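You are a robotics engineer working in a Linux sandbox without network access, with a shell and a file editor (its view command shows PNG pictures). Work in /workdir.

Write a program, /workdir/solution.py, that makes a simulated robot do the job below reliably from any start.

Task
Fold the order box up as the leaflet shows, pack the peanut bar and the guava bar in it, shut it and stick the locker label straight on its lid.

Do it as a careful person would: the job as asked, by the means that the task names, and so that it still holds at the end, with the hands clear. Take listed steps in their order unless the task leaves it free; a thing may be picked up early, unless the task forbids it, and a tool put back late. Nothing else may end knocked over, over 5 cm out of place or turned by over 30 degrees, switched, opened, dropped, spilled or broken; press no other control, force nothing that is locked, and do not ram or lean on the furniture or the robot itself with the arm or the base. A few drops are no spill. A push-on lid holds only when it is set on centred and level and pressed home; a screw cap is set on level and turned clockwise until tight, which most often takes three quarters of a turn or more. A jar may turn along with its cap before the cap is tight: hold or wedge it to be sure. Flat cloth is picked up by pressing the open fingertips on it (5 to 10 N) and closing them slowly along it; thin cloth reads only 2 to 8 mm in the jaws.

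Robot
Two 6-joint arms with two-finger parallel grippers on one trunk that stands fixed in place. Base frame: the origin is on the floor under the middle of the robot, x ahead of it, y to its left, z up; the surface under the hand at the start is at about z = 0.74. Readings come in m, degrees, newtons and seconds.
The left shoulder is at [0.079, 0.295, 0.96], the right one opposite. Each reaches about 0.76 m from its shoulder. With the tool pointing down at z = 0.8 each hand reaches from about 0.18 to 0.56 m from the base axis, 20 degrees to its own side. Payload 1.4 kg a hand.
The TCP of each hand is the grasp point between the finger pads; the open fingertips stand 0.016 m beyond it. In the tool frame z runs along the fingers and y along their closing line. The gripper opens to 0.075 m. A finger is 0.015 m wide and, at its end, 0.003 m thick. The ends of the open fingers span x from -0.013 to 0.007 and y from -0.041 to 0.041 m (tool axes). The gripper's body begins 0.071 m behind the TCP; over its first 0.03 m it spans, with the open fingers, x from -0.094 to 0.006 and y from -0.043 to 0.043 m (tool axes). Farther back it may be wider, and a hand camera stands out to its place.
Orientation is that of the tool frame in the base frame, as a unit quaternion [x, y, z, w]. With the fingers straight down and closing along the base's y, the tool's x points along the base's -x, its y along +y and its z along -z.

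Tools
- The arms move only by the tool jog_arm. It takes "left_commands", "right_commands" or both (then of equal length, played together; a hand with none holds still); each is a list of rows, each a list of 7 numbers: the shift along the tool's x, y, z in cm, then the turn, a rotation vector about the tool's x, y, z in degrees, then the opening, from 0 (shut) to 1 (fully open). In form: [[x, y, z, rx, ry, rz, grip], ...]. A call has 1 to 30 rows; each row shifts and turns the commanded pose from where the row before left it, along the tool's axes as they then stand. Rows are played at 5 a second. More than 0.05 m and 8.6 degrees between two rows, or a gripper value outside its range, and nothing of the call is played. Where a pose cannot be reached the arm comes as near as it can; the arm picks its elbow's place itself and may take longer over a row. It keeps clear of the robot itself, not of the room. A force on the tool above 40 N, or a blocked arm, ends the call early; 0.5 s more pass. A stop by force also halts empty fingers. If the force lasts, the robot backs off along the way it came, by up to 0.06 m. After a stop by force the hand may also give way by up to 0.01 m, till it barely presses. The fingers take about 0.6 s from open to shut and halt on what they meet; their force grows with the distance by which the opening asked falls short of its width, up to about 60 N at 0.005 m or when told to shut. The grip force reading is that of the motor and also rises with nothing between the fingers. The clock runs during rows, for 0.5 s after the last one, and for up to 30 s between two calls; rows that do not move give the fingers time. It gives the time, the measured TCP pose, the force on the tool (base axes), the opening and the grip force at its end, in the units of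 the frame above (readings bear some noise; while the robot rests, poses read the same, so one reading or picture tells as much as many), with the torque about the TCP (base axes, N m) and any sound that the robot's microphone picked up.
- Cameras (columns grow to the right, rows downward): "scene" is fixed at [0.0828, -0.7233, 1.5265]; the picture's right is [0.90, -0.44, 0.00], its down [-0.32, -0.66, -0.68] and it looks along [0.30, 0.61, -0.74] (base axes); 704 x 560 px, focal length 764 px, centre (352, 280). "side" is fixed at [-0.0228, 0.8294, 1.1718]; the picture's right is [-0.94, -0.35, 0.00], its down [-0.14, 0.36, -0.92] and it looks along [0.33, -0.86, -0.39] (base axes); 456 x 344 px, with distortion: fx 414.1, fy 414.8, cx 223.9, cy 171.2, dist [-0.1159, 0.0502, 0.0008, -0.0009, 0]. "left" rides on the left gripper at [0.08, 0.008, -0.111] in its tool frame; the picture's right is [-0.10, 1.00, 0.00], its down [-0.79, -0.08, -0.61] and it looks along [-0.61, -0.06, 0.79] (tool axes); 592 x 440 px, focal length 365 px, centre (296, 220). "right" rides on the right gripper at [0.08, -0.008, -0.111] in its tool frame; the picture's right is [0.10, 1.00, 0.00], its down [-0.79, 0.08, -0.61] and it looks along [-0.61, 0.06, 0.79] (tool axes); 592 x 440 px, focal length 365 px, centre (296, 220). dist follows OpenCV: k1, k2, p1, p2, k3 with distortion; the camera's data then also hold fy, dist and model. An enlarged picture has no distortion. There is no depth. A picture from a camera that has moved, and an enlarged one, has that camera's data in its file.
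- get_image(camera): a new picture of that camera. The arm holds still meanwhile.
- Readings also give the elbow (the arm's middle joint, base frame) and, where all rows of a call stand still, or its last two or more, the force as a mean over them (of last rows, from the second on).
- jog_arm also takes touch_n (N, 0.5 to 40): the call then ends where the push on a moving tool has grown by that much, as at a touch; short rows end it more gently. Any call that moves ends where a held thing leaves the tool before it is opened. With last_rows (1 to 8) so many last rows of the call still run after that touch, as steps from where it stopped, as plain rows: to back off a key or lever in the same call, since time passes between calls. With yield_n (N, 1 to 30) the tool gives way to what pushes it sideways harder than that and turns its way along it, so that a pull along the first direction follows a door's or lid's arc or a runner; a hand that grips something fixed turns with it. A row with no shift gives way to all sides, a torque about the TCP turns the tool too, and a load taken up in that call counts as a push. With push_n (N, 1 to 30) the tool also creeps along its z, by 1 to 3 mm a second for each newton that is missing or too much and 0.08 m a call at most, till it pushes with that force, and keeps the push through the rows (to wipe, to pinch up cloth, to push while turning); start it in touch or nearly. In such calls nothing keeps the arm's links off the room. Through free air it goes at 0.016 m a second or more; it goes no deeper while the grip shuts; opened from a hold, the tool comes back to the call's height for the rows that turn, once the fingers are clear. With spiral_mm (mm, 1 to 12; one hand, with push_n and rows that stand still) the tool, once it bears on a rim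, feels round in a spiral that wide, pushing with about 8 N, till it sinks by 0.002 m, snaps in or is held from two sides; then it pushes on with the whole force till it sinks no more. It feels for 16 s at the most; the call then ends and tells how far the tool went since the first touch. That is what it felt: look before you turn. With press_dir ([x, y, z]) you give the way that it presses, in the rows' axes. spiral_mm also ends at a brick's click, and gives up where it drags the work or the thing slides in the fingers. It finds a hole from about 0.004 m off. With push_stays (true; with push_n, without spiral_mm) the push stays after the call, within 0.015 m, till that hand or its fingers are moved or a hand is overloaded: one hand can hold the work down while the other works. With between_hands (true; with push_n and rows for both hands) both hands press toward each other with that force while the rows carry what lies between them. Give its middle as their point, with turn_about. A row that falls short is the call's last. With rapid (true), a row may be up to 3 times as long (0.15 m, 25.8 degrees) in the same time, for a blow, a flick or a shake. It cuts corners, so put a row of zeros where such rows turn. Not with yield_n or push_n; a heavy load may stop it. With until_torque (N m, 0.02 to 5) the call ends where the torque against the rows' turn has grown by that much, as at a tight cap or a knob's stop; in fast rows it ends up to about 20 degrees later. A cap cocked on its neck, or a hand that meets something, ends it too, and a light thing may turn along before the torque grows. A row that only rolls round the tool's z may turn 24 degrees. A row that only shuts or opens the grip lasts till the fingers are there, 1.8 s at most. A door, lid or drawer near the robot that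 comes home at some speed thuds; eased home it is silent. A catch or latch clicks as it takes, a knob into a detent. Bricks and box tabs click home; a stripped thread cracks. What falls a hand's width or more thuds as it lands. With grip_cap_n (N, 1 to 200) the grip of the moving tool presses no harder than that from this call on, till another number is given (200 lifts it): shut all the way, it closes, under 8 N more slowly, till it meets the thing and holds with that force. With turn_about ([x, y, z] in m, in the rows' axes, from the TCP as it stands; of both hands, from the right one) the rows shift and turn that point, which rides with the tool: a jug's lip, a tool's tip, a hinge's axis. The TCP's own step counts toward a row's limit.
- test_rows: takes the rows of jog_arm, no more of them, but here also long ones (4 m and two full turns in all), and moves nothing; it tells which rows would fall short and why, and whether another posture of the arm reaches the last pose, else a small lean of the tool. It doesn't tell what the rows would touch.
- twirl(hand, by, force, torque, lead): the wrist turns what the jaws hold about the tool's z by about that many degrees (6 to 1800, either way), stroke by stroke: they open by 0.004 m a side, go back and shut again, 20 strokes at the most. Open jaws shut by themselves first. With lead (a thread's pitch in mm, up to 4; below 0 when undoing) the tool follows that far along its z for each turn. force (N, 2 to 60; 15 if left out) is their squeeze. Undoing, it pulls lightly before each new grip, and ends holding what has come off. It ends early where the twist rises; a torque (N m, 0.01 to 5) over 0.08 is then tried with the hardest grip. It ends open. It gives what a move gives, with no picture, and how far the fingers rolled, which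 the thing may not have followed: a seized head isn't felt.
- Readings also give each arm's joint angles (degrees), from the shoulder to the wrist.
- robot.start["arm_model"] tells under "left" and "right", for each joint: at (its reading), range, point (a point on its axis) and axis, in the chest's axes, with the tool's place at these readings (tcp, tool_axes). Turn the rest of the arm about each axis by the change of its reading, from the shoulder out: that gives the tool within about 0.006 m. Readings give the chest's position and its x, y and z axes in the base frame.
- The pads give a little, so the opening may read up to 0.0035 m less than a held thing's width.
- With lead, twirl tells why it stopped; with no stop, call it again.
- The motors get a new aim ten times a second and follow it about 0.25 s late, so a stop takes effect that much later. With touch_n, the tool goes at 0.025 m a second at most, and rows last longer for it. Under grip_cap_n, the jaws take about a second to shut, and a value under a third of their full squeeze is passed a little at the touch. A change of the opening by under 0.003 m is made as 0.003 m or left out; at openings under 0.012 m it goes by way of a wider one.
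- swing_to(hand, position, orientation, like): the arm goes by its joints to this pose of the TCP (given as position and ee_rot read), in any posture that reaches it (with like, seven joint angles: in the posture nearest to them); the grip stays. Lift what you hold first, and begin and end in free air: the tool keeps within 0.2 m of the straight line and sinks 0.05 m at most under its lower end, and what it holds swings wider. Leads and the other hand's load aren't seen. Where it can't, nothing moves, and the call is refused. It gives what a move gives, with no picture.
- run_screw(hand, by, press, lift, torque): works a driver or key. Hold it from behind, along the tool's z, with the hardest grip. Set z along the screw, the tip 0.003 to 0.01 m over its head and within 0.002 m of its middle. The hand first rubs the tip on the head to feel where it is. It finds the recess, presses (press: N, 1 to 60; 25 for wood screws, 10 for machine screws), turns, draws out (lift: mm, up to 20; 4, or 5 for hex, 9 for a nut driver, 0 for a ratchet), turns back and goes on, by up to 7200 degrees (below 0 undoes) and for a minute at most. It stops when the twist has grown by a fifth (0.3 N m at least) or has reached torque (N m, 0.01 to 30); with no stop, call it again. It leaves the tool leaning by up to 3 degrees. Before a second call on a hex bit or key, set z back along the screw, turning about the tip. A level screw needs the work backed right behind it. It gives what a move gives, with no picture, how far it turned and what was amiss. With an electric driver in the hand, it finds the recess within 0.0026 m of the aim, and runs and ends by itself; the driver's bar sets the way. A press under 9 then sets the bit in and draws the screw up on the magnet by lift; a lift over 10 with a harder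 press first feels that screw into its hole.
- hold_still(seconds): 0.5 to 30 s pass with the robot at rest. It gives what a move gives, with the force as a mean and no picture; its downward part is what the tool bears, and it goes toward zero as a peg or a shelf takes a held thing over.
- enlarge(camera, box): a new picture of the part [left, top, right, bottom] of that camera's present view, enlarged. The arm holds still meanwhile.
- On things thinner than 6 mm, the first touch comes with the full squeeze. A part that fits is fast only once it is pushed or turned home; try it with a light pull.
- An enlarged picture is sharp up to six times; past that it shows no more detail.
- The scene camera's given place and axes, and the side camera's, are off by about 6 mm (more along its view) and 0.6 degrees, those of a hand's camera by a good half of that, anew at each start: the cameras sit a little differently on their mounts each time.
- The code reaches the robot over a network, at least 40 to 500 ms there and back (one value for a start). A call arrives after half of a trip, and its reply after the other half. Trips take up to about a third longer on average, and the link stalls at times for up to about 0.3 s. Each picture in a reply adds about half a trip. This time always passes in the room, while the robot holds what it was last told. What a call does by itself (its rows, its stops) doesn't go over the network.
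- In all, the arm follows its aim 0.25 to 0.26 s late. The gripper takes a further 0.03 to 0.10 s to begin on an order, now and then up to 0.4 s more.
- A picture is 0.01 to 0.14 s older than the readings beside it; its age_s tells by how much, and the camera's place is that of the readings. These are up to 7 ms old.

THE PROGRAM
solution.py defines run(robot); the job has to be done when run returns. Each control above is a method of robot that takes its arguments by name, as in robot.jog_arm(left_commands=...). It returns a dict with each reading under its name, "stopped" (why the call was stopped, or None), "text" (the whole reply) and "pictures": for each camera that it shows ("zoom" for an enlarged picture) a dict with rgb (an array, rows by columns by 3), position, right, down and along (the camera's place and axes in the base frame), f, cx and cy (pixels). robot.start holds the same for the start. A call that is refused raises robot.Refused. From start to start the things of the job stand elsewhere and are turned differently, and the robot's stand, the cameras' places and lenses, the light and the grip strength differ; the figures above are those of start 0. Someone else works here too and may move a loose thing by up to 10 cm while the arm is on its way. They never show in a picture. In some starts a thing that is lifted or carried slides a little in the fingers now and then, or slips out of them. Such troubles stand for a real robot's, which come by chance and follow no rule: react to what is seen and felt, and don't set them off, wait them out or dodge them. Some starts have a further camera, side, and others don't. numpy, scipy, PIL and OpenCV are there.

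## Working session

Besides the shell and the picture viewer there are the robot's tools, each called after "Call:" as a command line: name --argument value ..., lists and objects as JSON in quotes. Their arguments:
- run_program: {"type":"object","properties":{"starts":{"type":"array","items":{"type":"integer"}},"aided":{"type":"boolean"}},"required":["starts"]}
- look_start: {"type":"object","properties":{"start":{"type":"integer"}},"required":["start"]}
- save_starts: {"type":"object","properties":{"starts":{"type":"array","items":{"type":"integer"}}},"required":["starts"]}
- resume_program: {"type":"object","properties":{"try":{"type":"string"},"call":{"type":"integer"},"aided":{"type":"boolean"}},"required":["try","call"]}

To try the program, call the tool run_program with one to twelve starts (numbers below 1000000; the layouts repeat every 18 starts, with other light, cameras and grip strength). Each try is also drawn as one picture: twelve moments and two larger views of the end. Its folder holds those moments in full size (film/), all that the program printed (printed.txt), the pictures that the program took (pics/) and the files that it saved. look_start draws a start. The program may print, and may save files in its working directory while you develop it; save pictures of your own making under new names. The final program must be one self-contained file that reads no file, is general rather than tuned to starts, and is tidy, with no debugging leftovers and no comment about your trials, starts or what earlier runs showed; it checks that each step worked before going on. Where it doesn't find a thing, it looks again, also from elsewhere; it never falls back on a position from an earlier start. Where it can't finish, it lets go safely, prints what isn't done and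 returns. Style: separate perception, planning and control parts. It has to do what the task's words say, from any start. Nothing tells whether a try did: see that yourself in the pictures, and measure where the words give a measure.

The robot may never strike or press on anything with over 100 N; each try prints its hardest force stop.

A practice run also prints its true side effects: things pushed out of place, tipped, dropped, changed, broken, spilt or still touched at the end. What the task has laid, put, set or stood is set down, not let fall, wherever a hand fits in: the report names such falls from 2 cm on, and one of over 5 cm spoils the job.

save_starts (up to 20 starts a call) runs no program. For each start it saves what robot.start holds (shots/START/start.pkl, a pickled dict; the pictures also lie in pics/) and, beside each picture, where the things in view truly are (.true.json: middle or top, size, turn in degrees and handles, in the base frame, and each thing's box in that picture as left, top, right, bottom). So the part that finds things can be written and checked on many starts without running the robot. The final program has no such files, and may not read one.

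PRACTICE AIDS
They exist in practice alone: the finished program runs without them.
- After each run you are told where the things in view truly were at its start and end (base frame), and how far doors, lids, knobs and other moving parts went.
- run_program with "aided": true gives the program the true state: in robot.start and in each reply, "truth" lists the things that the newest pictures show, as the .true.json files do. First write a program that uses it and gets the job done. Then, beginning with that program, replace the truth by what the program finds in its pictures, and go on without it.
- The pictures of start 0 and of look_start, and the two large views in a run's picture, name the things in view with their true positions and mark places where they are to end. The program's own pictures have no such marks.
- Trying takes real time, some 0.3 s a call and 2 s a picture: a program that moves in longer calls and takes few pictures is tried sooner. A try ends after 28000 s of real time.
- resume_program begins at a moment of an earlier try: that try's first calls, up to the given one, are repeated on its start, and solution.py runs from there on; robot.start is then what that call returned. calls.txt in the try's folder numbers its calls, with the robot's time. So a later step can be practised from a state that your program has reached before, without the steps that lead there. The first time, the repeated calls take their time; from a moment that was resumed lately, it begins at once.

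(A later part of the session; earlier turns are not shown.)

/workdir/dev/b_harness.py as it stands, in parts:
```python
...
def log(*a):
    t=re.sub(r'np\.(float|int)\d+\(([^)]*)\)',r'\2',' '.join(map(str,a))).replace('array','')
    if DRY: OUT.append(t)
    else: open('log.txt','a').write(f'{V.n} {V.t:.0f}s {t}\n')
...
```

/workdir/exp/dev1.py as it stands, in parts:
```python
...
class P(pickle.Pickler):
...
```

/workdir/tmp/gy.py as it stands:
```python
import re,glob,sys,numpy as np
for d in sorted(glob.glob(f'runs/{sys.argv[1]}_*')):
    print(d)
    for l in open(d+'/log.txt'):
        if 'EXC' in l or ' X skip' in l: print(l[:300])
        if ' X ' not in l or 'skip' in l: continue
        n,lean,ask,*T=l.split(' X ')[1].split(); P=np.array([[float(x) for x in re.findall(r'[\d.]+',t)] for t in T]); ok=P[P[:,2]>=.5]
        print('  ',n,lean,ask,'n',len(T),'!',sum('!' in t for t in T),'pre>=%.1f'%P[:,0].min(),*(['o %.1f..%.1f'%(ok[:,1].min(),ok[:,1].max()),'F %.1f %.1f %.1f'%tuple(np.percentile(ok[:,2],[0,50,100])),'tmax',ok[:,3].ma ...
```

Call:
run_program --starts '[116,126,131,118,128,120]' --aided true

```text
start 116: the program ran to its end; ended at 1452 s after 899 calls; force stops 0; side effects: ob guava broken; picture: runs/117_start116/film.png
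truly, at the start (base frame, m): order box middle [0.255, 0.04, 0.741], turned -97.0 degrees; peanut bar middle [0.293, 0.349, 0.748], turned -24.0 degrees; order box inside top [0.259, 0.039, 0.743], turned -97.0 degrees; guava bar middle [0.476, 0.243, 0.748], turned 57.0 degrees; locker label middle [0.448, -0.336, 0.815], turned -70.0 degrees; order box left inner wall middle [0.278, 0.225, 0.741], turned to 0.0 degrees (shut 90.0, open 0.0); order box left wall top middle [0.274, 0.193, 0.741], turned to 0.0 degrees (shut 90.0, open 0.0); order box right outer wall middle [0.24, -0.082, 0.741], turned to -0.0 degrees (shut 90.0, open 0.0); order box right back ear middle [0.324, -0.085, 0.741], turned to 0.0 degrees (shut 90.0, open 0.0); order box left outer wall middle [0.27, 0.161, 0.741], turned to -0.0 degrees (shut 90.0, open 0.0); order box right wall top middle [0.236, -0.114, 0.741], turned to 0.0 degrees (shut 90.0, open 0.0); order box left back ear middle [0.353, 0.143, 0.741], turned to 0.0 degrees (shut 90.0, open 0.0); order box back wall middle [0.34, 0.029, 0.741], turned to -0.0 degrees (shut 90.0, open 0.0); order box right inner wall middle [0.232, -0.146, 0.741], turned to 0.0 degrees (shut 90.0, open 0.0); order box right front ear middle [0.157, -0.064, 0.741], turned to -0.0 degrees (shut 90.0, open 0.0); order box left front ear middle [0.186, 0.164, 0.741], turned to -0.0 degrees (shut 90.0, open 0.0)
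truly, at the end (base frame, m): order box middle [0.255, 0.04, 0.741], turned -97.0 degrees; peanut bar middle [0.299, 0.368, 0.748], turned -24.0 degrees; order box inside top [0.259, 0.039, 0.743], turned -97.0 degrees; guava bar middle [0.465, 0.288, 0.748], turned 56.0 degrees; locker label middle [0.448, -0.336, 0.815], turned -70.0 degrees; order box left inner wall middle [0.278, 0.225, 0.741], turned to 0.0 degrees (shut 90.0, open 0.0); order box left back ear middle [0.353, 0.143, 0.741], turned to 0.0 degrees (shut 90.0, open 0.0); order box left wall top middle [0.274, 0.193, 0.741], turned to 0.0 degrees (shut 90.0, open 0.0); order box right inner wall middle [0.232, -0.146, 0.741], turned to 0.0 degrees (shut 90.0, open 0.0); order box left lid wing middle [0.437, 0.121, 0.741], turned to 0.0 degrees (shut 90.0, open 0.0); order box right wall top middle [0.236, -0.114, 0.741], turned to 0.0 degrees (shut 90.0, open 0.0); order box left outer wall middle [0.27, 0.161, 0.741], turned to -0.0 degrees (shut 90.0, open 0.0); order box right outer wall middle [0.24, -0.082, 0.741], turned to -0.0 degrees (shut 90.0, open 0.0); order box right back ear middle [0.324, -0.085, 0.741], turned to 0.0 degrees (shut 90.0, open 0.0); order box right front ear middle [0.157, -0.064, 0.741], turned to -0.0 degrees (shut 90.0, open 0.0); order box left front ear middle [0.186, 0.164, 0.741], turned to -0.0 degrees (shut 90.0, open 0.0)
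truly, parts that move: order box left inner wall turns from 90 (shut) to 0 (open) degrees: 0 at the start, 0 to 0 on the way, 0 at the end; order box left wall top turns from 90 (shut) to 0 (open) degrees: 0 at the start, 0 to 0 on the way, 0 at the end; order box right outer wall turns from 90 (shut) to 0 (open) degrees: -0 at the start, -0 to -0 on the way, -0 at the end; order box right back ear turns from 90 (shut) to 0 (open) degrees: 0 at the start, 0 to 0 on the way, 0 at the end; order box left outer wall turns from 90 (shut) to 0 (open) degrees: -0 at the start, -0 to -0 on the way, -0 at the end; order box right wall top turns from 90 (shut) to 0 (open) degrees: 0 at the start, 0 to 0 on the way, 0 at the end; order box left back ear turns from 90 (shut) to 0 (open) degrees: 0 at the start, 0 to 0 on the way, 0 at the end; order box back wall turns from 90 (shut) to 0 (open) degrees: -0 at the start, -0 to -0 on the way, -0 at the end

start 126: the program ran to its end; ended at 1616 s after 1166 calls; force stops 0; side effects: ob candy broken; ob guava broken; picture: runs/117_start126/film.png
truly, at the start (base frame, m): order box middle [0.346, 0.009, 0.741], turned -71.0 degrees; peanut bar middle [0.411, 0.255, 0.748], turned 12.0 degrees; order box inside top [0.35, 0.01, 0.743], turned -71.0 degrees; guava bar middle [0.297, 0.344, 0.748], turned -157.0 degrees; locker label middle [0.269, -0.398, 0.815], turned -74.0 degrees; order box right front ear middle [0.303, -0.127, 0.741], turned to -0.0 degrees (shut 90.0, open 0.0); order box left inner wall middle [0.286, 0.185, 0.741], turned to 0.0 degrees (shut 90.0, open 0.0); order box left wall top middle [0.296, 0.155, 0.741], turned to 0.0 degrees (shut 90.0, open 0.0); order box right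 outer wall middle [0.386, -0.107, 0.741], turned to -0.0 degrees (shut 90.0, open 0.0); order box left back ear middle [0.389, 0.144, 0.741], turned to 0.0 degrees (shut 90.0, open 0.0); order box right wall top middle [0.396, -0.138, 0.741], turned to 0.0 degrees (shut 90.0, open 0.0); order box left outer wall middle [0.306, 0.124, 0.741], turned to -0.0 degrees (shut 90.0, open 0.0); order box front wall middle [0.265, -0.019, 0.741], turned to 0.0 degrees (shut 90.0, open 0.0); order box right inner wall middle [0.406, -0.168, 0.741], turned to 0.0 degrees (shut 90.0, open 0.0); order box left lid wing middle [0.474, 0.161, 0.741], turned to 0.0 degrees (shut 90.0, open 0.0); order box right back ear middle [0.463, -0.073, 0.741], turned to 0.0 degrees (shut 90.0, open 0.0)
truly, at the end (base frame, m): order box middle [0.346, 0.009, 0.741], turned -71.0 degrees; peanut bar middle [0.414, 0.23, 0.748], turned 12.0 degrees; order box inside top [0.35, 0.01, 0.743], turned -71.0 degrees; guava bar middle [0.306, 0.306, 0.748], turned -158.0 degrees; locker label middle [0.269, -0.398, 0.815], turned -74.0 degrees; order box left inner wall middle [0.286, 0.185, 0.741], turned to 0.0 degrees (shut 90.0, open 0.0); label feeder middle [0.326, -0.382, 0.777], turned -74.0 degrees; order box right inner wall middle [0.406, -0.168, 0.741], turned to 0.0 degrees (shut 90.0, open 0.0); order box right wall top middle [0.396, -0.138, 0.741], turned to 0.0 degrees (shut 90.0, open 0.0); order box left wall top middle [0.296, 0.155, 0.741], turned to 0.0 degrees (shut 90.0, open 0.0); order box right outer wall middle [0.386, -0.107, 0.741], turned to -0.0 degrees (shut 90.0, open 0.0); order box right front ear middle [0.303, -0.127, 0.741], turned to -0.0 degrees (shut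 90.0, open 0.0); order box left outer wall middle [0.306, 0.124, 0.741], turned to -0.0 degrees (shut 90.0, open 0.0); order box left back ear middle [0.389, 0.144, 0.741], turned to 0.0 degrees (shut 90.0, open 0.0); order box right back ear middle [0.463, -0.073, 0.741], turned to 0.0 degrees (shut 90.0, open 0.0); order box left lid wing middle [0.474, 0.161, 0.741], turned to 0.0 degrees (shut 90.0, open 0.0)
truly, parts that move: order box right front ear turns from 90 (shut) to 0 (open) degrees: -0 at the start, -0 to -0 on the way, -0 at the end; order box left inner wall turns from 90 (shut) to 0 (open) degrees: 0 at the start, 0 to 0 on the way, 0 at the end; order box left wall top turns from 90 (shut) to 0 (open) degrees: 0 at the start, 0 to 0 on the way, 0 at the end; order box right outer wall turns from 90 (shut) to 0 (open) degrees: -0 at the start, -0 to -0 on the way, -0 at the end; order box left back ear turns from 90 (shut) to 0 (open) degrees: 0 at the start, 0 to 0 on the way, 0 at the end; order box right wall top turns from 90 (shut) to 0 (open) degrees: 0 at the start, 0 to 0 on the way, 0 at the end; order box left outer wall turns from 90 (shut) to 0 (open) degrees: -0 at the start, -0 to -0 on the way, -0 at the end; order box front wall turns from 90 (shut) to 0 (open) degrees: 0 at the start, 0 to 0 on the way, 0 at the end

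start 131: the program ran to its end; ended at 864 s after 707 calls; force stops 0; side effects: ob guava broken; picture: runs/117_start131/film.png
truly, at the start (base frame, m): order box middle [0.343, 0.112, 0.741], turned -90.0 degrees; peanut bar middle [0.304, 0.381, 0.748], turned -28.0 degrees; order box inside top [0.347, 0.112, 0.743], turned -90.0 degrees; guava bar middle [0.4, 0.425, 0.748], turned -176.0 degrees; locker label middle [0.49, -0.283, 0.815], turned -78.0 degrees; order box right front ear middle [0.259, -0.003, 0.741], turned to -0.0 degrees (shut 90.0, open 0.0); order box left inner wall middle [0.341, 0.299, 0.741], turned to 0.0 degrees (shut 90.0, open 0.0); order box left wall top middle [0.341, 0.267, 0.741], turned to 0.0 degrees (shut 90.0, open 0.0); order box right outer wall middle [0.344, -0.01, 0.741], turned to -0.0 degrees (shut 90.0, open 0.0); order box left outer wall middle [0.342, 0.235, 0.741], turned to -0.0 degrees (shut 90.0, open 0.0); order box right wall top middle [0.344, -0.043, 0.741], turned to 0.0 degrees (shut 90.0, open 0.0); order box front wall middle [0.257, 0.112, 0.741], turned to 0.0 degrees (shut 90.0, open 0.0); order box left front ear middle [0.258, 0.226, 0.741], turned to -0.0 degrees (shut 90.0, open 0.0); order box right inner wall middle [0.344, -0.074, 0.741], turned to 0.0 degrees (shut 90.0, open 0.0); order box left back ear middle [0.426, 0.228, 0.741], turned to 0.0 degrees (shut 90.0, open 0.0); order box right back ear middle [0.428, -0.002, 0.741], turned to 0.0 degrees (shut 90.0, open 0.0)
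truly, at the end (base frame, m): order box middle [0.343, 0.112, 0.741], turned -90.0 degrees; peanut bar middle [0.319, 0.407, 0.748], turned -23.0 degrees; order box inside top [0.347, 0.112, 0.743], turned -90.0 degrees; guava bar middle [0.402, 0.428, 0.748], turned -175.0 degrees; locker label middle [0.49, -0.283, 0.815], turned -78.0 degrees; order box left inner wall middle [0.341, 0.299, 0.741], turned to 0.0 degrees (shut 90.0, open 0.0); order box left wall top middle [0.341, 0.267, 0.741], turned to 0.0 degrees (shut 90.0, open 0.0); order box left back ear middle [0.426, 0.228, 0.741], turned to 0.0 degrees (shut 90.0, open 0.0); order box left outer wall middle [0.342, 0.235, 0.741], turned to -0.0 degrees (shut 90.0, open 0.0); label feeder middle [0.549, -0.271, 0.777], turned -78.0 degrees; order box left lid wing middle [0.512, 0.217, 0.741], turned to 0.0 degrees (shut 90.0, open 0.0); order box left front ear middle [0.258, 0.226, 0.741], turned to -0.0 degrees (shut 90.0, open 0.0); order box right inner wall middle [0.344, -0.074, 0.741], turned to 0.0 degrees (shut 90.0, open 0.0); order box right wall top middle [0.344, -0.043, 0.741], turned to 0.0 degrees (shut 90.0, open 0.0); order box right outer wall middle [0.344, -0.01, 0.741], turned to -0.0 degrees (shut 90.0, open 0.0); order box right back ear middle [0.428, -0.002, 0.741], turned to 0.0 degrees (shut 90.0, open 0.0)
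truly, parts that move: order box right front ear turns from 90 (shut) to 0 (open) degrees: -0 at the start, -0 to -0 on the way, -0 at the end; order box left inner wall turns from 90 (shut) to 0 (open) degrees: 0 at the start, 0 to 0 on the way, 0 at the end; order box left wall top turns from 90 (shut) to 0 (open) degrees: 0 at the start, 0 to 0 on the way, 0 at the end; order box right outer wall turns from 90 (shut) to 0 (open) degrees: -0 at the start, -0 to -0 on the way, -0 at the end; order box left outer wall turns from 90 (shut) to 0 (open) degrees: -0 at the start, -0 to -0 on the way, -0 at the end; order box right wall top turns from 90 (shut) to 0 (open) degrees: 0 at the start, 0 to 0 on the way, 0 at the end; order box front wall turns from 90 (shut) to 0 (open) degrees: 0 at the start, 0 to 0 on the way, 0 at the end; order box left front ear turns from 90 (shut) to 0 (open) degrees: -0 at the start, -0 to -0 on the way, -0 at the end

start 118: the program ran to its end; ended at 863 s after 620 calls; force stops 0; side effects: ob guava broken; picture: runs/117_start118/film.png
truly, at the start (base frame, m): order box middle [0.33, 0.119, 0.741], turned -85.0 degrees; peanut bar middle [0.372, 0.364, 0.748], turned -136.0 degrees; order box inside top [0.334, 0.12, 0.743], turned -85.0 degrees; guava bar middle [0.349, 0.477, 0.748], turned -62.0 degrees; locker label middle [0.383, -0.28, 0.815], turned -60.0 degrees; order box left wall top middle [0.316, 0.274, 0.742], turned to 0.0 degrees (shut 90.0, open 0.0); order box right front ear middle [0.255, -0.002, 0.742], turned to 0.0 degrees (shut 90.0, open 0.0); order box left inner wall middle [0.314, 0.305, 0.742], turned to 0.0 degrees (shut 90.0, open 0.0); order box left outer wall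 middle [0.319, 0.241, 0.742], turned to -0.0 degrees (shut 90.0, open 0.0); order box left front ear middle [0.236, 0.227, 0.742], turned to -0.0 degrees (shut 90.0, open 0.0); order box right outer wall middle [0.34, -0.003, 0.742], turned to 0.0 degrees (shut 90.0, open 0.0); order box front wall middle [0.245, 0.112, 0.742], turned to 0.0 degrees (shut 90.0, open 0.0); order box right wall top middle [0.343, -0.035, 0.742], turned to 0.0 degrees (shut 90.0, open 0.0); order box left back ear middle [0.404, 0.241, 0.742], turned to 0.0 degrees (shut 90.0, open 0.0); order box right inner wall middle [0.345, -0.067, 0.742], turned to 0.0 degrees (shut 90.0, open 0.0); order box right back ear middle [0.423, 0.012, 0.741], turned to 0.0 degrees (shut 90.0, open 0.0)
truly, at the end (base frame, m): order box middle [0.328, 0.115, 0.742], turned -84.0 degrees; peanut bar middle [0.39, 0.342, 0.748], turned -136.0 degrees; order box inside top [0.332, 0.116, 0.743], turned -84.0 degrees; guava bar middle [0.349, 0.477, 0.748], turned -62.0 degrees; locker label middle [0.383, -0.28, 0.815], turned -60.0 degrees; label feeder middle [0.435, -0.249, 0.777], turned -60.0 degrees; order box left inner wall middle [0.309, 0.301, 0.742], turned to -0.0 degrees (shut 90.0, open 0.0); order box left wall top middle [0.312, 0.269, 0.742], turned to -0.0 degrees (shut 90.0, open 0.0); order box left outer wall middle [0.316, 0.237, 0.742], turned to 0.0 degrees (shut 90.0, open 0.0); order box left back ear middle [0.4, 0.238, 0.742], turned to 0.0 degrees (shut 90.0, open 0.0); order box right inner wall middle [0.348, -0.07, 0.742], turned to -0.0 degrees (shut 90.0, open 0.0); order box left front ear middle [0.233, 0.221, 0.742], turned to 0.0 degrees (shut 90.0, open 0.0); order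 box left lid wing middle [0.487, 0.236, 0.742], turned to 0.0 degrees (shut 90.0, open 0.0); order box right wall top middle [0.344, -0.039, 0.742], turned to -0.0 degrees (shut 90.0, open 0.0); order box right outer wall middle [0.341, -0.006, 0.742], turned to 0.0 degrees (shut 90.0, open 0.0); order box right back ear middle [0.424, 0.01, 0.742], turned to 0.0 degrees (shut 90.0, open 0.0)
truly, parts that move: order box left wall top turns from 90 (shut) to 0 (open) degrees: 0 at the start, 0 to 0 on the way, -0 at the end; order box right front ear turns from 90 (shut) to 0 (open) degrees: 0 at the start, 0 to 0 on the way, 0 at the end; order box left inner wall turns from 90 (shut) to 0 (open) degrees: 0 at the start, 0 to 0 on the way, -0 at the end; order box left outer wall turns from 90 (shut) to 0 (open) degrees: -0 at the start, -0 to -0 on the way, 0 at the end; order box left front ear turns from 90 (shut) to 0 (open) degrees: -0 at the start, -0 to -0 on the way, 0 at the end; order box right outer wall turns from 90 (shut) to 0 (open) degrees: 0 at the start, 0 to 0 on the way, 0 at the end; order box front wall turns from 90 (shut) to 0 (open) degrees: 0 at the start, 0 to 0 on the way, 0 at the end; order box right wall top turns from 90 (shut) to 0 (open) degrees: 0 at the start, 0 to 0 on the way, -0 at the end

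start 128: the program ran to its end; ended at 894 s after 704 calls; force stops 0; side effects: ob guava broken; picture: runs/117_start128/film.png
truly, at the start (base frame, m): order box middle [0.505, -0.015, 0.741], turned 50.0 degrees; peanut bar middle [0.351, 0.287, 0.748], turned -108.0 degrees; order box inside top [0.502, -0.013, 0.743], turned 50.0 degrees; guava bar middle [0.509, 0.317, 0.748], turned 155.0 degrees; locker label middle [0.495, -0.291, 0.815], turned -90.0 degrees; order box left back ear middle [0.367, -0.049, 0.741], turned to 0.0 degrees (shut 90.0, open 0.0); order box left lid wing middle [0.308, 0.016, 0.741], turned to 0.0 degrees (shut 90.0, open 0.0); order box left wall top middle [0.405, -0.134, 0.741], turned to 0.0 degrees (shut 90.0, open 0.0); order box left inner wall middle [0.385, -0.158, 0.741], turned to 0.0 degrees (shut 90.0, open 0.0); order box left outer wall middle [0.426, -0.109, 0.741], turned to -0.0 degrees (shut 90.0, open 0.0); order box tuck flap middle [0.314, 0.146, 0.741], turned to -0.0 degrees (shut 90.0, open 0.0); order box back wall middle [0.44, 0.04, 0.741], turned to -0.0 degrees (shut 90.0, open 0.0); order box lid middle [0.376, 0.094, 0.741], turned to -0.0 degrees (shut 90.0, open 0.0); order box left front ear middle [0.495, -0.157, 0.741], turned to -0.0 degrees (shut 90.0, open 0.0); order box right lid wing middle [0.441, 0.174, 0.741], turned to 0.0 degrees (shut 90.0, open 0.0); order box front wall middle [0.57, -0.07, 0.741], turned to 0.0 degrees (shut 90.0, open 0.0)
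truly, at the end (base frame, m): order box middle [0.505, -0.015, 0.741], turned 50.0 degrees; peanut bar middle [0.356, 0.281, 0.748], turned -109.0 degrees; order box inside top [0.502, -0.013, 0.743], turned 50.0 degrees; guava bar middle [0.513, 0.321, 0.748], turned 155.0 degrees; locker label middle [0.495, -0.291, 0.815], turned -90.0 degrees; order box right lid wing middle [0.441, 0.174, 0.741], turned to 0.0 degrees (shut 90.0, open 0.0); order box right back ear middle [0.515, 0.127, 0.741], turned to 0.0 degrees (shut 90.0, open 0.0); order box right inner wall middle [0.625, 0.128, 0.741], turned to 0.0 degrees (shut 90.0, open 0.0); order box left inner wall middle [0.385, -0.158, 0.741], turned to 0.0 degrees (shut 90.0, open 0.0); order box right wall top middle [0.605, 0.103, 0.741], turned to 0.0 degrees (shut 90.0, open 0.0); order box lid middle [0.376, 0.094, 0.741], turned to -0.0 degrees (shut 90.0, open 0.0); order box right outer wall middle [0.584, 0.079, 0.741], turned to -0.0 degrees (shut 90.0, open 0.0); order box tuck flap middle [0.314, 0.146, 0.741], turned to -0.0 degrees (shut 90.0, open 0.0); order box left wall top middle [0.405, -0.134, 0.741], turned to 0.0 degrees (shut 90.0, open 0.0); label feeder middle [0.555, -0.291, 0.777], turned -90.0 degrees; order box left outer wall middle [0.426, -0.109, 0.741], turned to -0.0 degrees (shut 90.0, open 0.0)
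truly, parts that move: order box left back ear turns from 90 (shut) to 0 (open) degrees: 0 at the start, 0 to 0 on the way, 0 at the end; order box left lid wing turns from 90 (shut) to 0 (open) degrees: 0 at the start, 0 to 0 on the way, 0 at the end; order box left wall top turns from 90 (shut) to 0 (open) degrees: 0 at the start, 0 to 0 on the way, 0 at the end; order box left inner wall turns from 90 (shut) to 0 (open) degrees: 0 at the start, 0 to 0 on the way, 0 at the end; order box left outer wall turns from 90 (shut) to 0 (open) degrees: -0 at the start, -0 to -0 on the way, -0 at the end; order box tuck flap turns from 90 (shut) to 0 (open) degrees: -0 at the start, -0 to -0 on the way, -0 at the end; order box back wall turns from 90 (shut) to 0 (open) degrees: -0 at the start, -0 to -0 on the way, -0 at the end; order box lid turns from 90 (shut) to 0 (open) degrees: -0 at the start, -0 to -0 on the way, -0 at the end

start 120: the program ran to its end; ended at 638 s after 379 calls; force stops 0; side effects: ob candy broken; ob guava broken; picture: runs/117_start120/film.png
truly, at the start (base frame, m): order box middle [0.401, 0.138, 0.741], turned -79.0 degrees; peanut bar middle [0.453, 0.428, 0.748], turned 72.0 degrees; order box inside top [0.405, 0.139, 0.743], turned -79.0 degrees; guava bar middle [0.572, 0.396, 0.748], turned 25.0 degrees; locker label middle [0.559, -0.233, 0.815], turned -71.0 degrees; order box left wall top middle [0.371, 0.29, 0.741], turned to 0.0 degrees (shut 90.0, open 0.0); order box left inner wall middle [0.364, 0.321, 0.741], turned to 0.0 degrees (shut 90.0, open 0.0); order box left outer wall middle [0.377, 0.258, 0.741], turned to -0.0 degrees (shut 90.0, open 0.0); order box left front ear middle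 [0.296, 0.234, 0.741], turned to -0.0 degrees (shut 90.0, open 0.0); order box right front ear middle [0.341, 0.009, 0.741], turned to -0.0 degrees (shut 90.0, open 0.0); order box left back ear middle [0.461, 0.267, 0.741], turned to 0.0 degrees (shut 90.0, open 0.0); order box front wall middle [0.318, 0.121, 0.741], turned to 0.0 degrees (shut 90.0, open 0.0); order box right outer wall middle [0.425, 0.018, 0.741], turned to -0.0 degrees (shut 90.0, open 0.0); order box right wall top middle [0.432, -0.014, 0.741], turned to 0.0 degrees (shut 90.0, open 0.0); order box right inner wall middle [0.438, -0.045, 0.741], turned to 0.0 degrees (shut 90.0, open 0.0); order box back wall middle [0.485, 0.155, 0.741], turned to -0.0 degrees (shut 90.0, open 0.0)
truly, at the end (base frame, m): order box middle [0.401, 0.138, 0.741], turned -79.0 degrees; peanut bar middle [0.461, 0.423, 0.748], turned 73.0 degrees; order box inside top [0.405, 0.139, 0.743], turned -79.0 degrees; guava bar middle [0.572, 0.392, 0.748], turned 25.0 degrees; locker label middle [0.559, -0.233, 0.815], turned -71.0 degrees; order box left lid wing middle [0.548, 0.273, 0.741], turned to 0.0 degrees (shut 90.0, open 0.0); order box left back ear middle [0.461, 0.267, 0.741], turned to 0.0 degrees (shut 90.0, open 0.0); order box left inner wall middle [0.364, 0.321, 0.741], turned to 0.0 degrees (shut 90.0, open 0.0); order box left wall top middle [0.371, 0.29, 0.741], turned to 0.0 degrees (shut 90.0, open 0.0); order box left outer wall middle [0.377, 0.258, 0.741], turned to -0.0 degrees (shut 90.0, open 0.0); order box lid middle [0.567, 0.171, 0.741], turned to -0.0 degrees (shut 90.0, open 0.0); order box tuck flap middle [0.646, 0.187, 0.741], turned to -0.0 degrees (shut 90.0, open 0.0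); order box back wall middle [0.485, 0.155, 0.741], turned to -0.0 degrees (shut 90.0, open 0.0); order box right inner wall middle [0.438, -0.045, 0.741], turned to 0.0 degrees (shut 90.0, open 0.0); order box right front ear middle [0.341, 0.009, 0.741], turned to -0.0 degrees (shut 90.0, open 0.0); order box right wall top middle [0.432, -0.014, 0.741], turned to 0.0 degrees (shut 90.0, open 0.0)
truly, parts that move: order box left wall top turns from 90 (shut) to 0 (open) degrees: 0 at the start, 0 to 0 on the way, 0 at the end; order box left inner wall turns from 90 (shut) to 0 (open) degrees: 0 at the start, 0 to 0 on the way, 0 at the end; order box left outer wall turns from 90 (shut) to 0 (open) degrees: -0 at the start, -0 to -0 on the way, -0 at the end; order box left front ear turns from 90 (shut) to 0 (open) degrees: -0 at the start, -0 to -0 on the way, -0 at the end; order box right front ear turns from 90 (shut) to 0 (open) degrees: -0 at the start, -0 to -0 on the way, -0 at the end; order box left back ear turns from 90 (shut) to 0 (open) degrees: 0 at the start, 0 to 0 on the way, 0 at the end; order box front wall turns from 90 (shut) to 0 (open) degrees: 0 at the start, 0 to 0 on the way, 0 at the end; order box right outer wall turns from 90 (shut) to 0 (open) degrees: -0 at the start, -0 to -0 on the way, -0 at the end
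```

```bash
cd /workdir; python3 tmp/gy.py 117 | cut -c1-170
```

```text
runs/117_start116
   p 8 47 n 250 ! 0 pre>=56.9 o 49.1..51.5 F 4.5 6.2 10.0 tmax 2.5 
   g 8 47 n 128 ! 1 pre>=56.9 o 46.4..49.5 F 2.0 7.9 9.7 tmax 2.8 DENT 57.7:48.8/0.1(1.7)
runs/117_start118
   p 8 47 n 250 ! 0 pre>=56.8 o 48.1..50.5 F 4.6 5.9 20.8 tmax 2.4 
   g 8 47 n 3 ! 0 pre>=57.1 o 47.6..49.6 F 5.7 8.2 10.7 tmax 1.5 DENT 58.3:46.4/0.1(1.6)
runs/117_start120
   p 5 48 n 94 ! 0 pre>=56.6 o 48.1..51.0 F 0.8 6.8 22.0 tmax 2.3 DENT 58.1:49.1/0.1(1.9)
   g 5 48 n 49 ! 1 pre>=56.6 o 49.0..50.3 F 3.7 5.0 8.5 tmax 2.2 DENT 57.1:48.4/0.1!(3.2)
runs/117_start126
   p 5 47 n 250 ! 0 pre>=56.4 o 45.9..50.8 F 2.9 6.1 21.4 tmax 2.1 
   g 5 47 n 250 ! 0 pre>=56.8 o 45.9..51.5 F 0.9 5.1 22.4 tmax 2.2 
runs/117_start128
   p 5 47 n 250 ! 0 pre>=56.6 o 48.7..50.8 F 2.6 5.6 18.1 tmax 2.0 
   g 5 47 n 45 ! 1 pre>=56.6 o 46.1..50.4 F 1.3 5.8 18.2 tmax 2.0 DENT 58.0:47.9/0.1(1.7)
runs/117_start131
   p 5 48 n 250 ! 0 pre>=56.6 o 48.8..50.6 F 3.0 5.9 18.4 tmax 1.9 
   g 5 48 n 42 ! 1 pre>=56.6 o 49.0..50.1 F 3.4 4.6 6.5 tmax 1.7 DENT 56.8:48.1/0.1!(2.2)
```

```bash
cd /workdir && python3 - <<'E'
import re,glob,numpy as np
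for d in sorted(glob.glob('runs/117_*')):
    for l in open(d+'/log.txt'):
        if ' X ' not in l: continue
        n,cap,ask,*T=l.split(' X ')[1].split(); P=np.array([[float(x) for x in re.findall(r'[\d.]+',t)] for t in T])
        k=3.3 if n=='p' else 2.3
        W=P[:,1]+P[:,2]/k
        print(d[-3:],n,cap,ask,'W by 25:',' '.join('%.1f'%np.median(W[i:i+25]) for i in range(0,len(W),25)))
        for i in np.flatnonzero(P[:,2]>11): print('     hi',i,' '.join(t.split(':')[1] for t in T[max(0,i-1):i+3]))
        if P[-1,2]<.5: print('     end',' '.join(t.split(':')[1] for t in T[-6:]))
E
```

```text
116 p 8 47 W by 25: 51.7 51.8 51.8 51.9 51.8 52.0 52.3 52.3 51.9 51.8
116 g 8 47 W by 25: 52.1 52.1 52.1 51.7 51.7 48.1
     end 48.4/7.8(1.8) 49.1/5.4(1.9) 48.4/7.8(2.1) 47.2/2.0!(2.8) 46.4/3.3(2.5) 48.8/0.1(1.7)
118 p 8 47 W by 25: 51.7 51.7 51.5 51.6 51.6 51.7 51.6 51.6 51.7 51.7
     hi 49 49.0/8.8(1.7) 48.4/16.5(2.0) 49.6/6.6(1.7) 49.9/5.2(1.5)
     hi 142 50.5/5.3(1.5) 48.1/20.2(2.4) 49.3/8.9(2.0) 49.3/7.7(2.1)
     hi 225 49.0/9.4(1.5) 48.1/20.8(2.1) 49.3/8.1(2.2) 49.0/10.0(1.7)
118 g 8 47 W by 25: 52.1
     end 49.6/5.7(1.5) 47.6/10.7(1.5) 46.4/0.1(1.6)
120 p 5 48 W by 25: 52.1 52.1 52.2 52.1
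     hi 54 50.6/5.2(1.9) 49.1/22.0(2.1) 50.6/4.2(1.9) 50.1/6.8(2.0)
     hi 91 50.4/4.9(1.9) 49.1/12.3(1.7) 48.1/0.8(1.9) 49.1/0.1(1.9)
     end 49.9/7.3(2.0) 49.7/7.6(2.1) 50.4/4.9(1.9) 49.1/12.3(1.7) 48.1/0.8(1.9) 49.1/0.1(1.9)
120 g 5 48 W by 25: 52.1 52.0
     end 49.9/4.7(1.7) 49.4/6.3(2.0) 49.7/5.1(2.1) 49.3/6.8(2.1) 50.1/4.2(1.8) 48.4/0.1!(3.2)
126 p 5 47 W by 25: 52.1 52.1 51.4 51.4 51.3 51.1 51.3 51.2 51.1 48.0
     hi 55 49.5/8.2(1.5) 48.8/12.9(1.6) 49.5/7.1(1.8) 49.5/6.4(1.8)
     hi 118 49.2/7.4(1.7) 47.9/20.4(1.7) 49.8/4.6(1.5) 49.5/5.3(1.7)
     hi 195 49.8/3.9(1.7) 48.5/12.2(1.6) 49.5/5.4(1.8) 48.8/7.5(1.8)
     hi 209 49.8/3.2(1.5) 47.9/21.4(1.7) 48.8/8.9(1.6) 49.5/4.8(1.6)
126 g 5 47 W by 25: 51.9 51.8 51.6 51.7 51.8 51.9 51.7 51.7 52.5 51.8
     hi 0 48.5/11.4(1.5) 49.2/7.3(1.7) 49.8/5.0(1.6)
     hi 41 49.8/3.5(1.8) 47.2/19.6(1.8) 49.5/5.8(1.5) 48.8/6.9(1.7)
     hi 62 49.8/3.8(1.6) 47.5/18.8(1.7) 49.5/5.1(1.7) 49.5/5.2(1.8)
     hi 202 49.5/4.3(1.5) 48.5/21.9(1.6) 50.2/5.1(1.7) 50.2/4.5(1.5)
     hi 224 51.5/4.5(1.4) 49.2/21.3(1.7) 50.5/6.0(1.8) 50.8/6.2(1.7)
     hi 244 49.5/5.0(1.7) 47.5/22.4(2.1) 46.5/2.2(1.6) 46.9/0.9(1.6)
128 p 5 47 W by 25: 52.0 51.9 52.0 51.9 51.9 51.9 52.0 51.9 51.9 52.0
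     hi 0 49.1/11.5(1.4) 50.1/6.3(1.4) 50.3/5.1(1.5)
     hi 143 50.5/4.7(1.6) 49.1/11.6(1.4) 50.4/5.2(1.7) 50.4/4.4(1.6)
     hi 153 50.3/5.4(1.6) 48.7/18.1(1.6) 50.3/5.0(1.4) 50.0/6.4(1.7)
128 g 5 47 W by 25: 52.0 50.4
     hi 0 48.3/12.7(2.0) 50.1/3.5(1.4) 49.6/5.6(1.7)
     hi 20 49.6/4.6(1.6) 48.3/11.2(1.4) 49.1/4.7(1.7) 49.4/4.7(1.6)
     hi 23 49.4/4.7(1.6) 48.2/18.2(1.6) 47.5/7.2(1.7) 47.5/6.9(1.6)
     hi 42 48.0/4.8(1.7) 47.2/13.3(1.4) 46.1/1.3(1.4) 47.9/0.1(1.7)
     end 48.0/5.4(1.6) 47.7/5.8(1.5) 48.0/4.8(1.7) 47.2/13.3(1.4) 46.1/1.3(1.4) 47.9/0.1(1.7)
131 p 5 48 W by 25: 51.7 51.6 51.7 51.8 51.7 51.8 51.6 51.8 51.9 51.9
     hi 20 50.1/5.1(1.5) 48.8/11.2(1.4) 49.9/5.2(1.5) 49.7/7.4(1.6)
     hi 203 50.6/3.7(1.4) 48.8/18.4(1.5) 50.4/4.5(1.3) 49.9/6.5(1.6)
131 g 5 48 W by 25: 51.7 51.6
     end 49.9/4.0(1.6) 49.2/5.7(1.6) 49.9/4.2(1.4) 49.9/3.8(1.3) 49.9/4.1(1.4) 48.1/0.1!(2.2)
```

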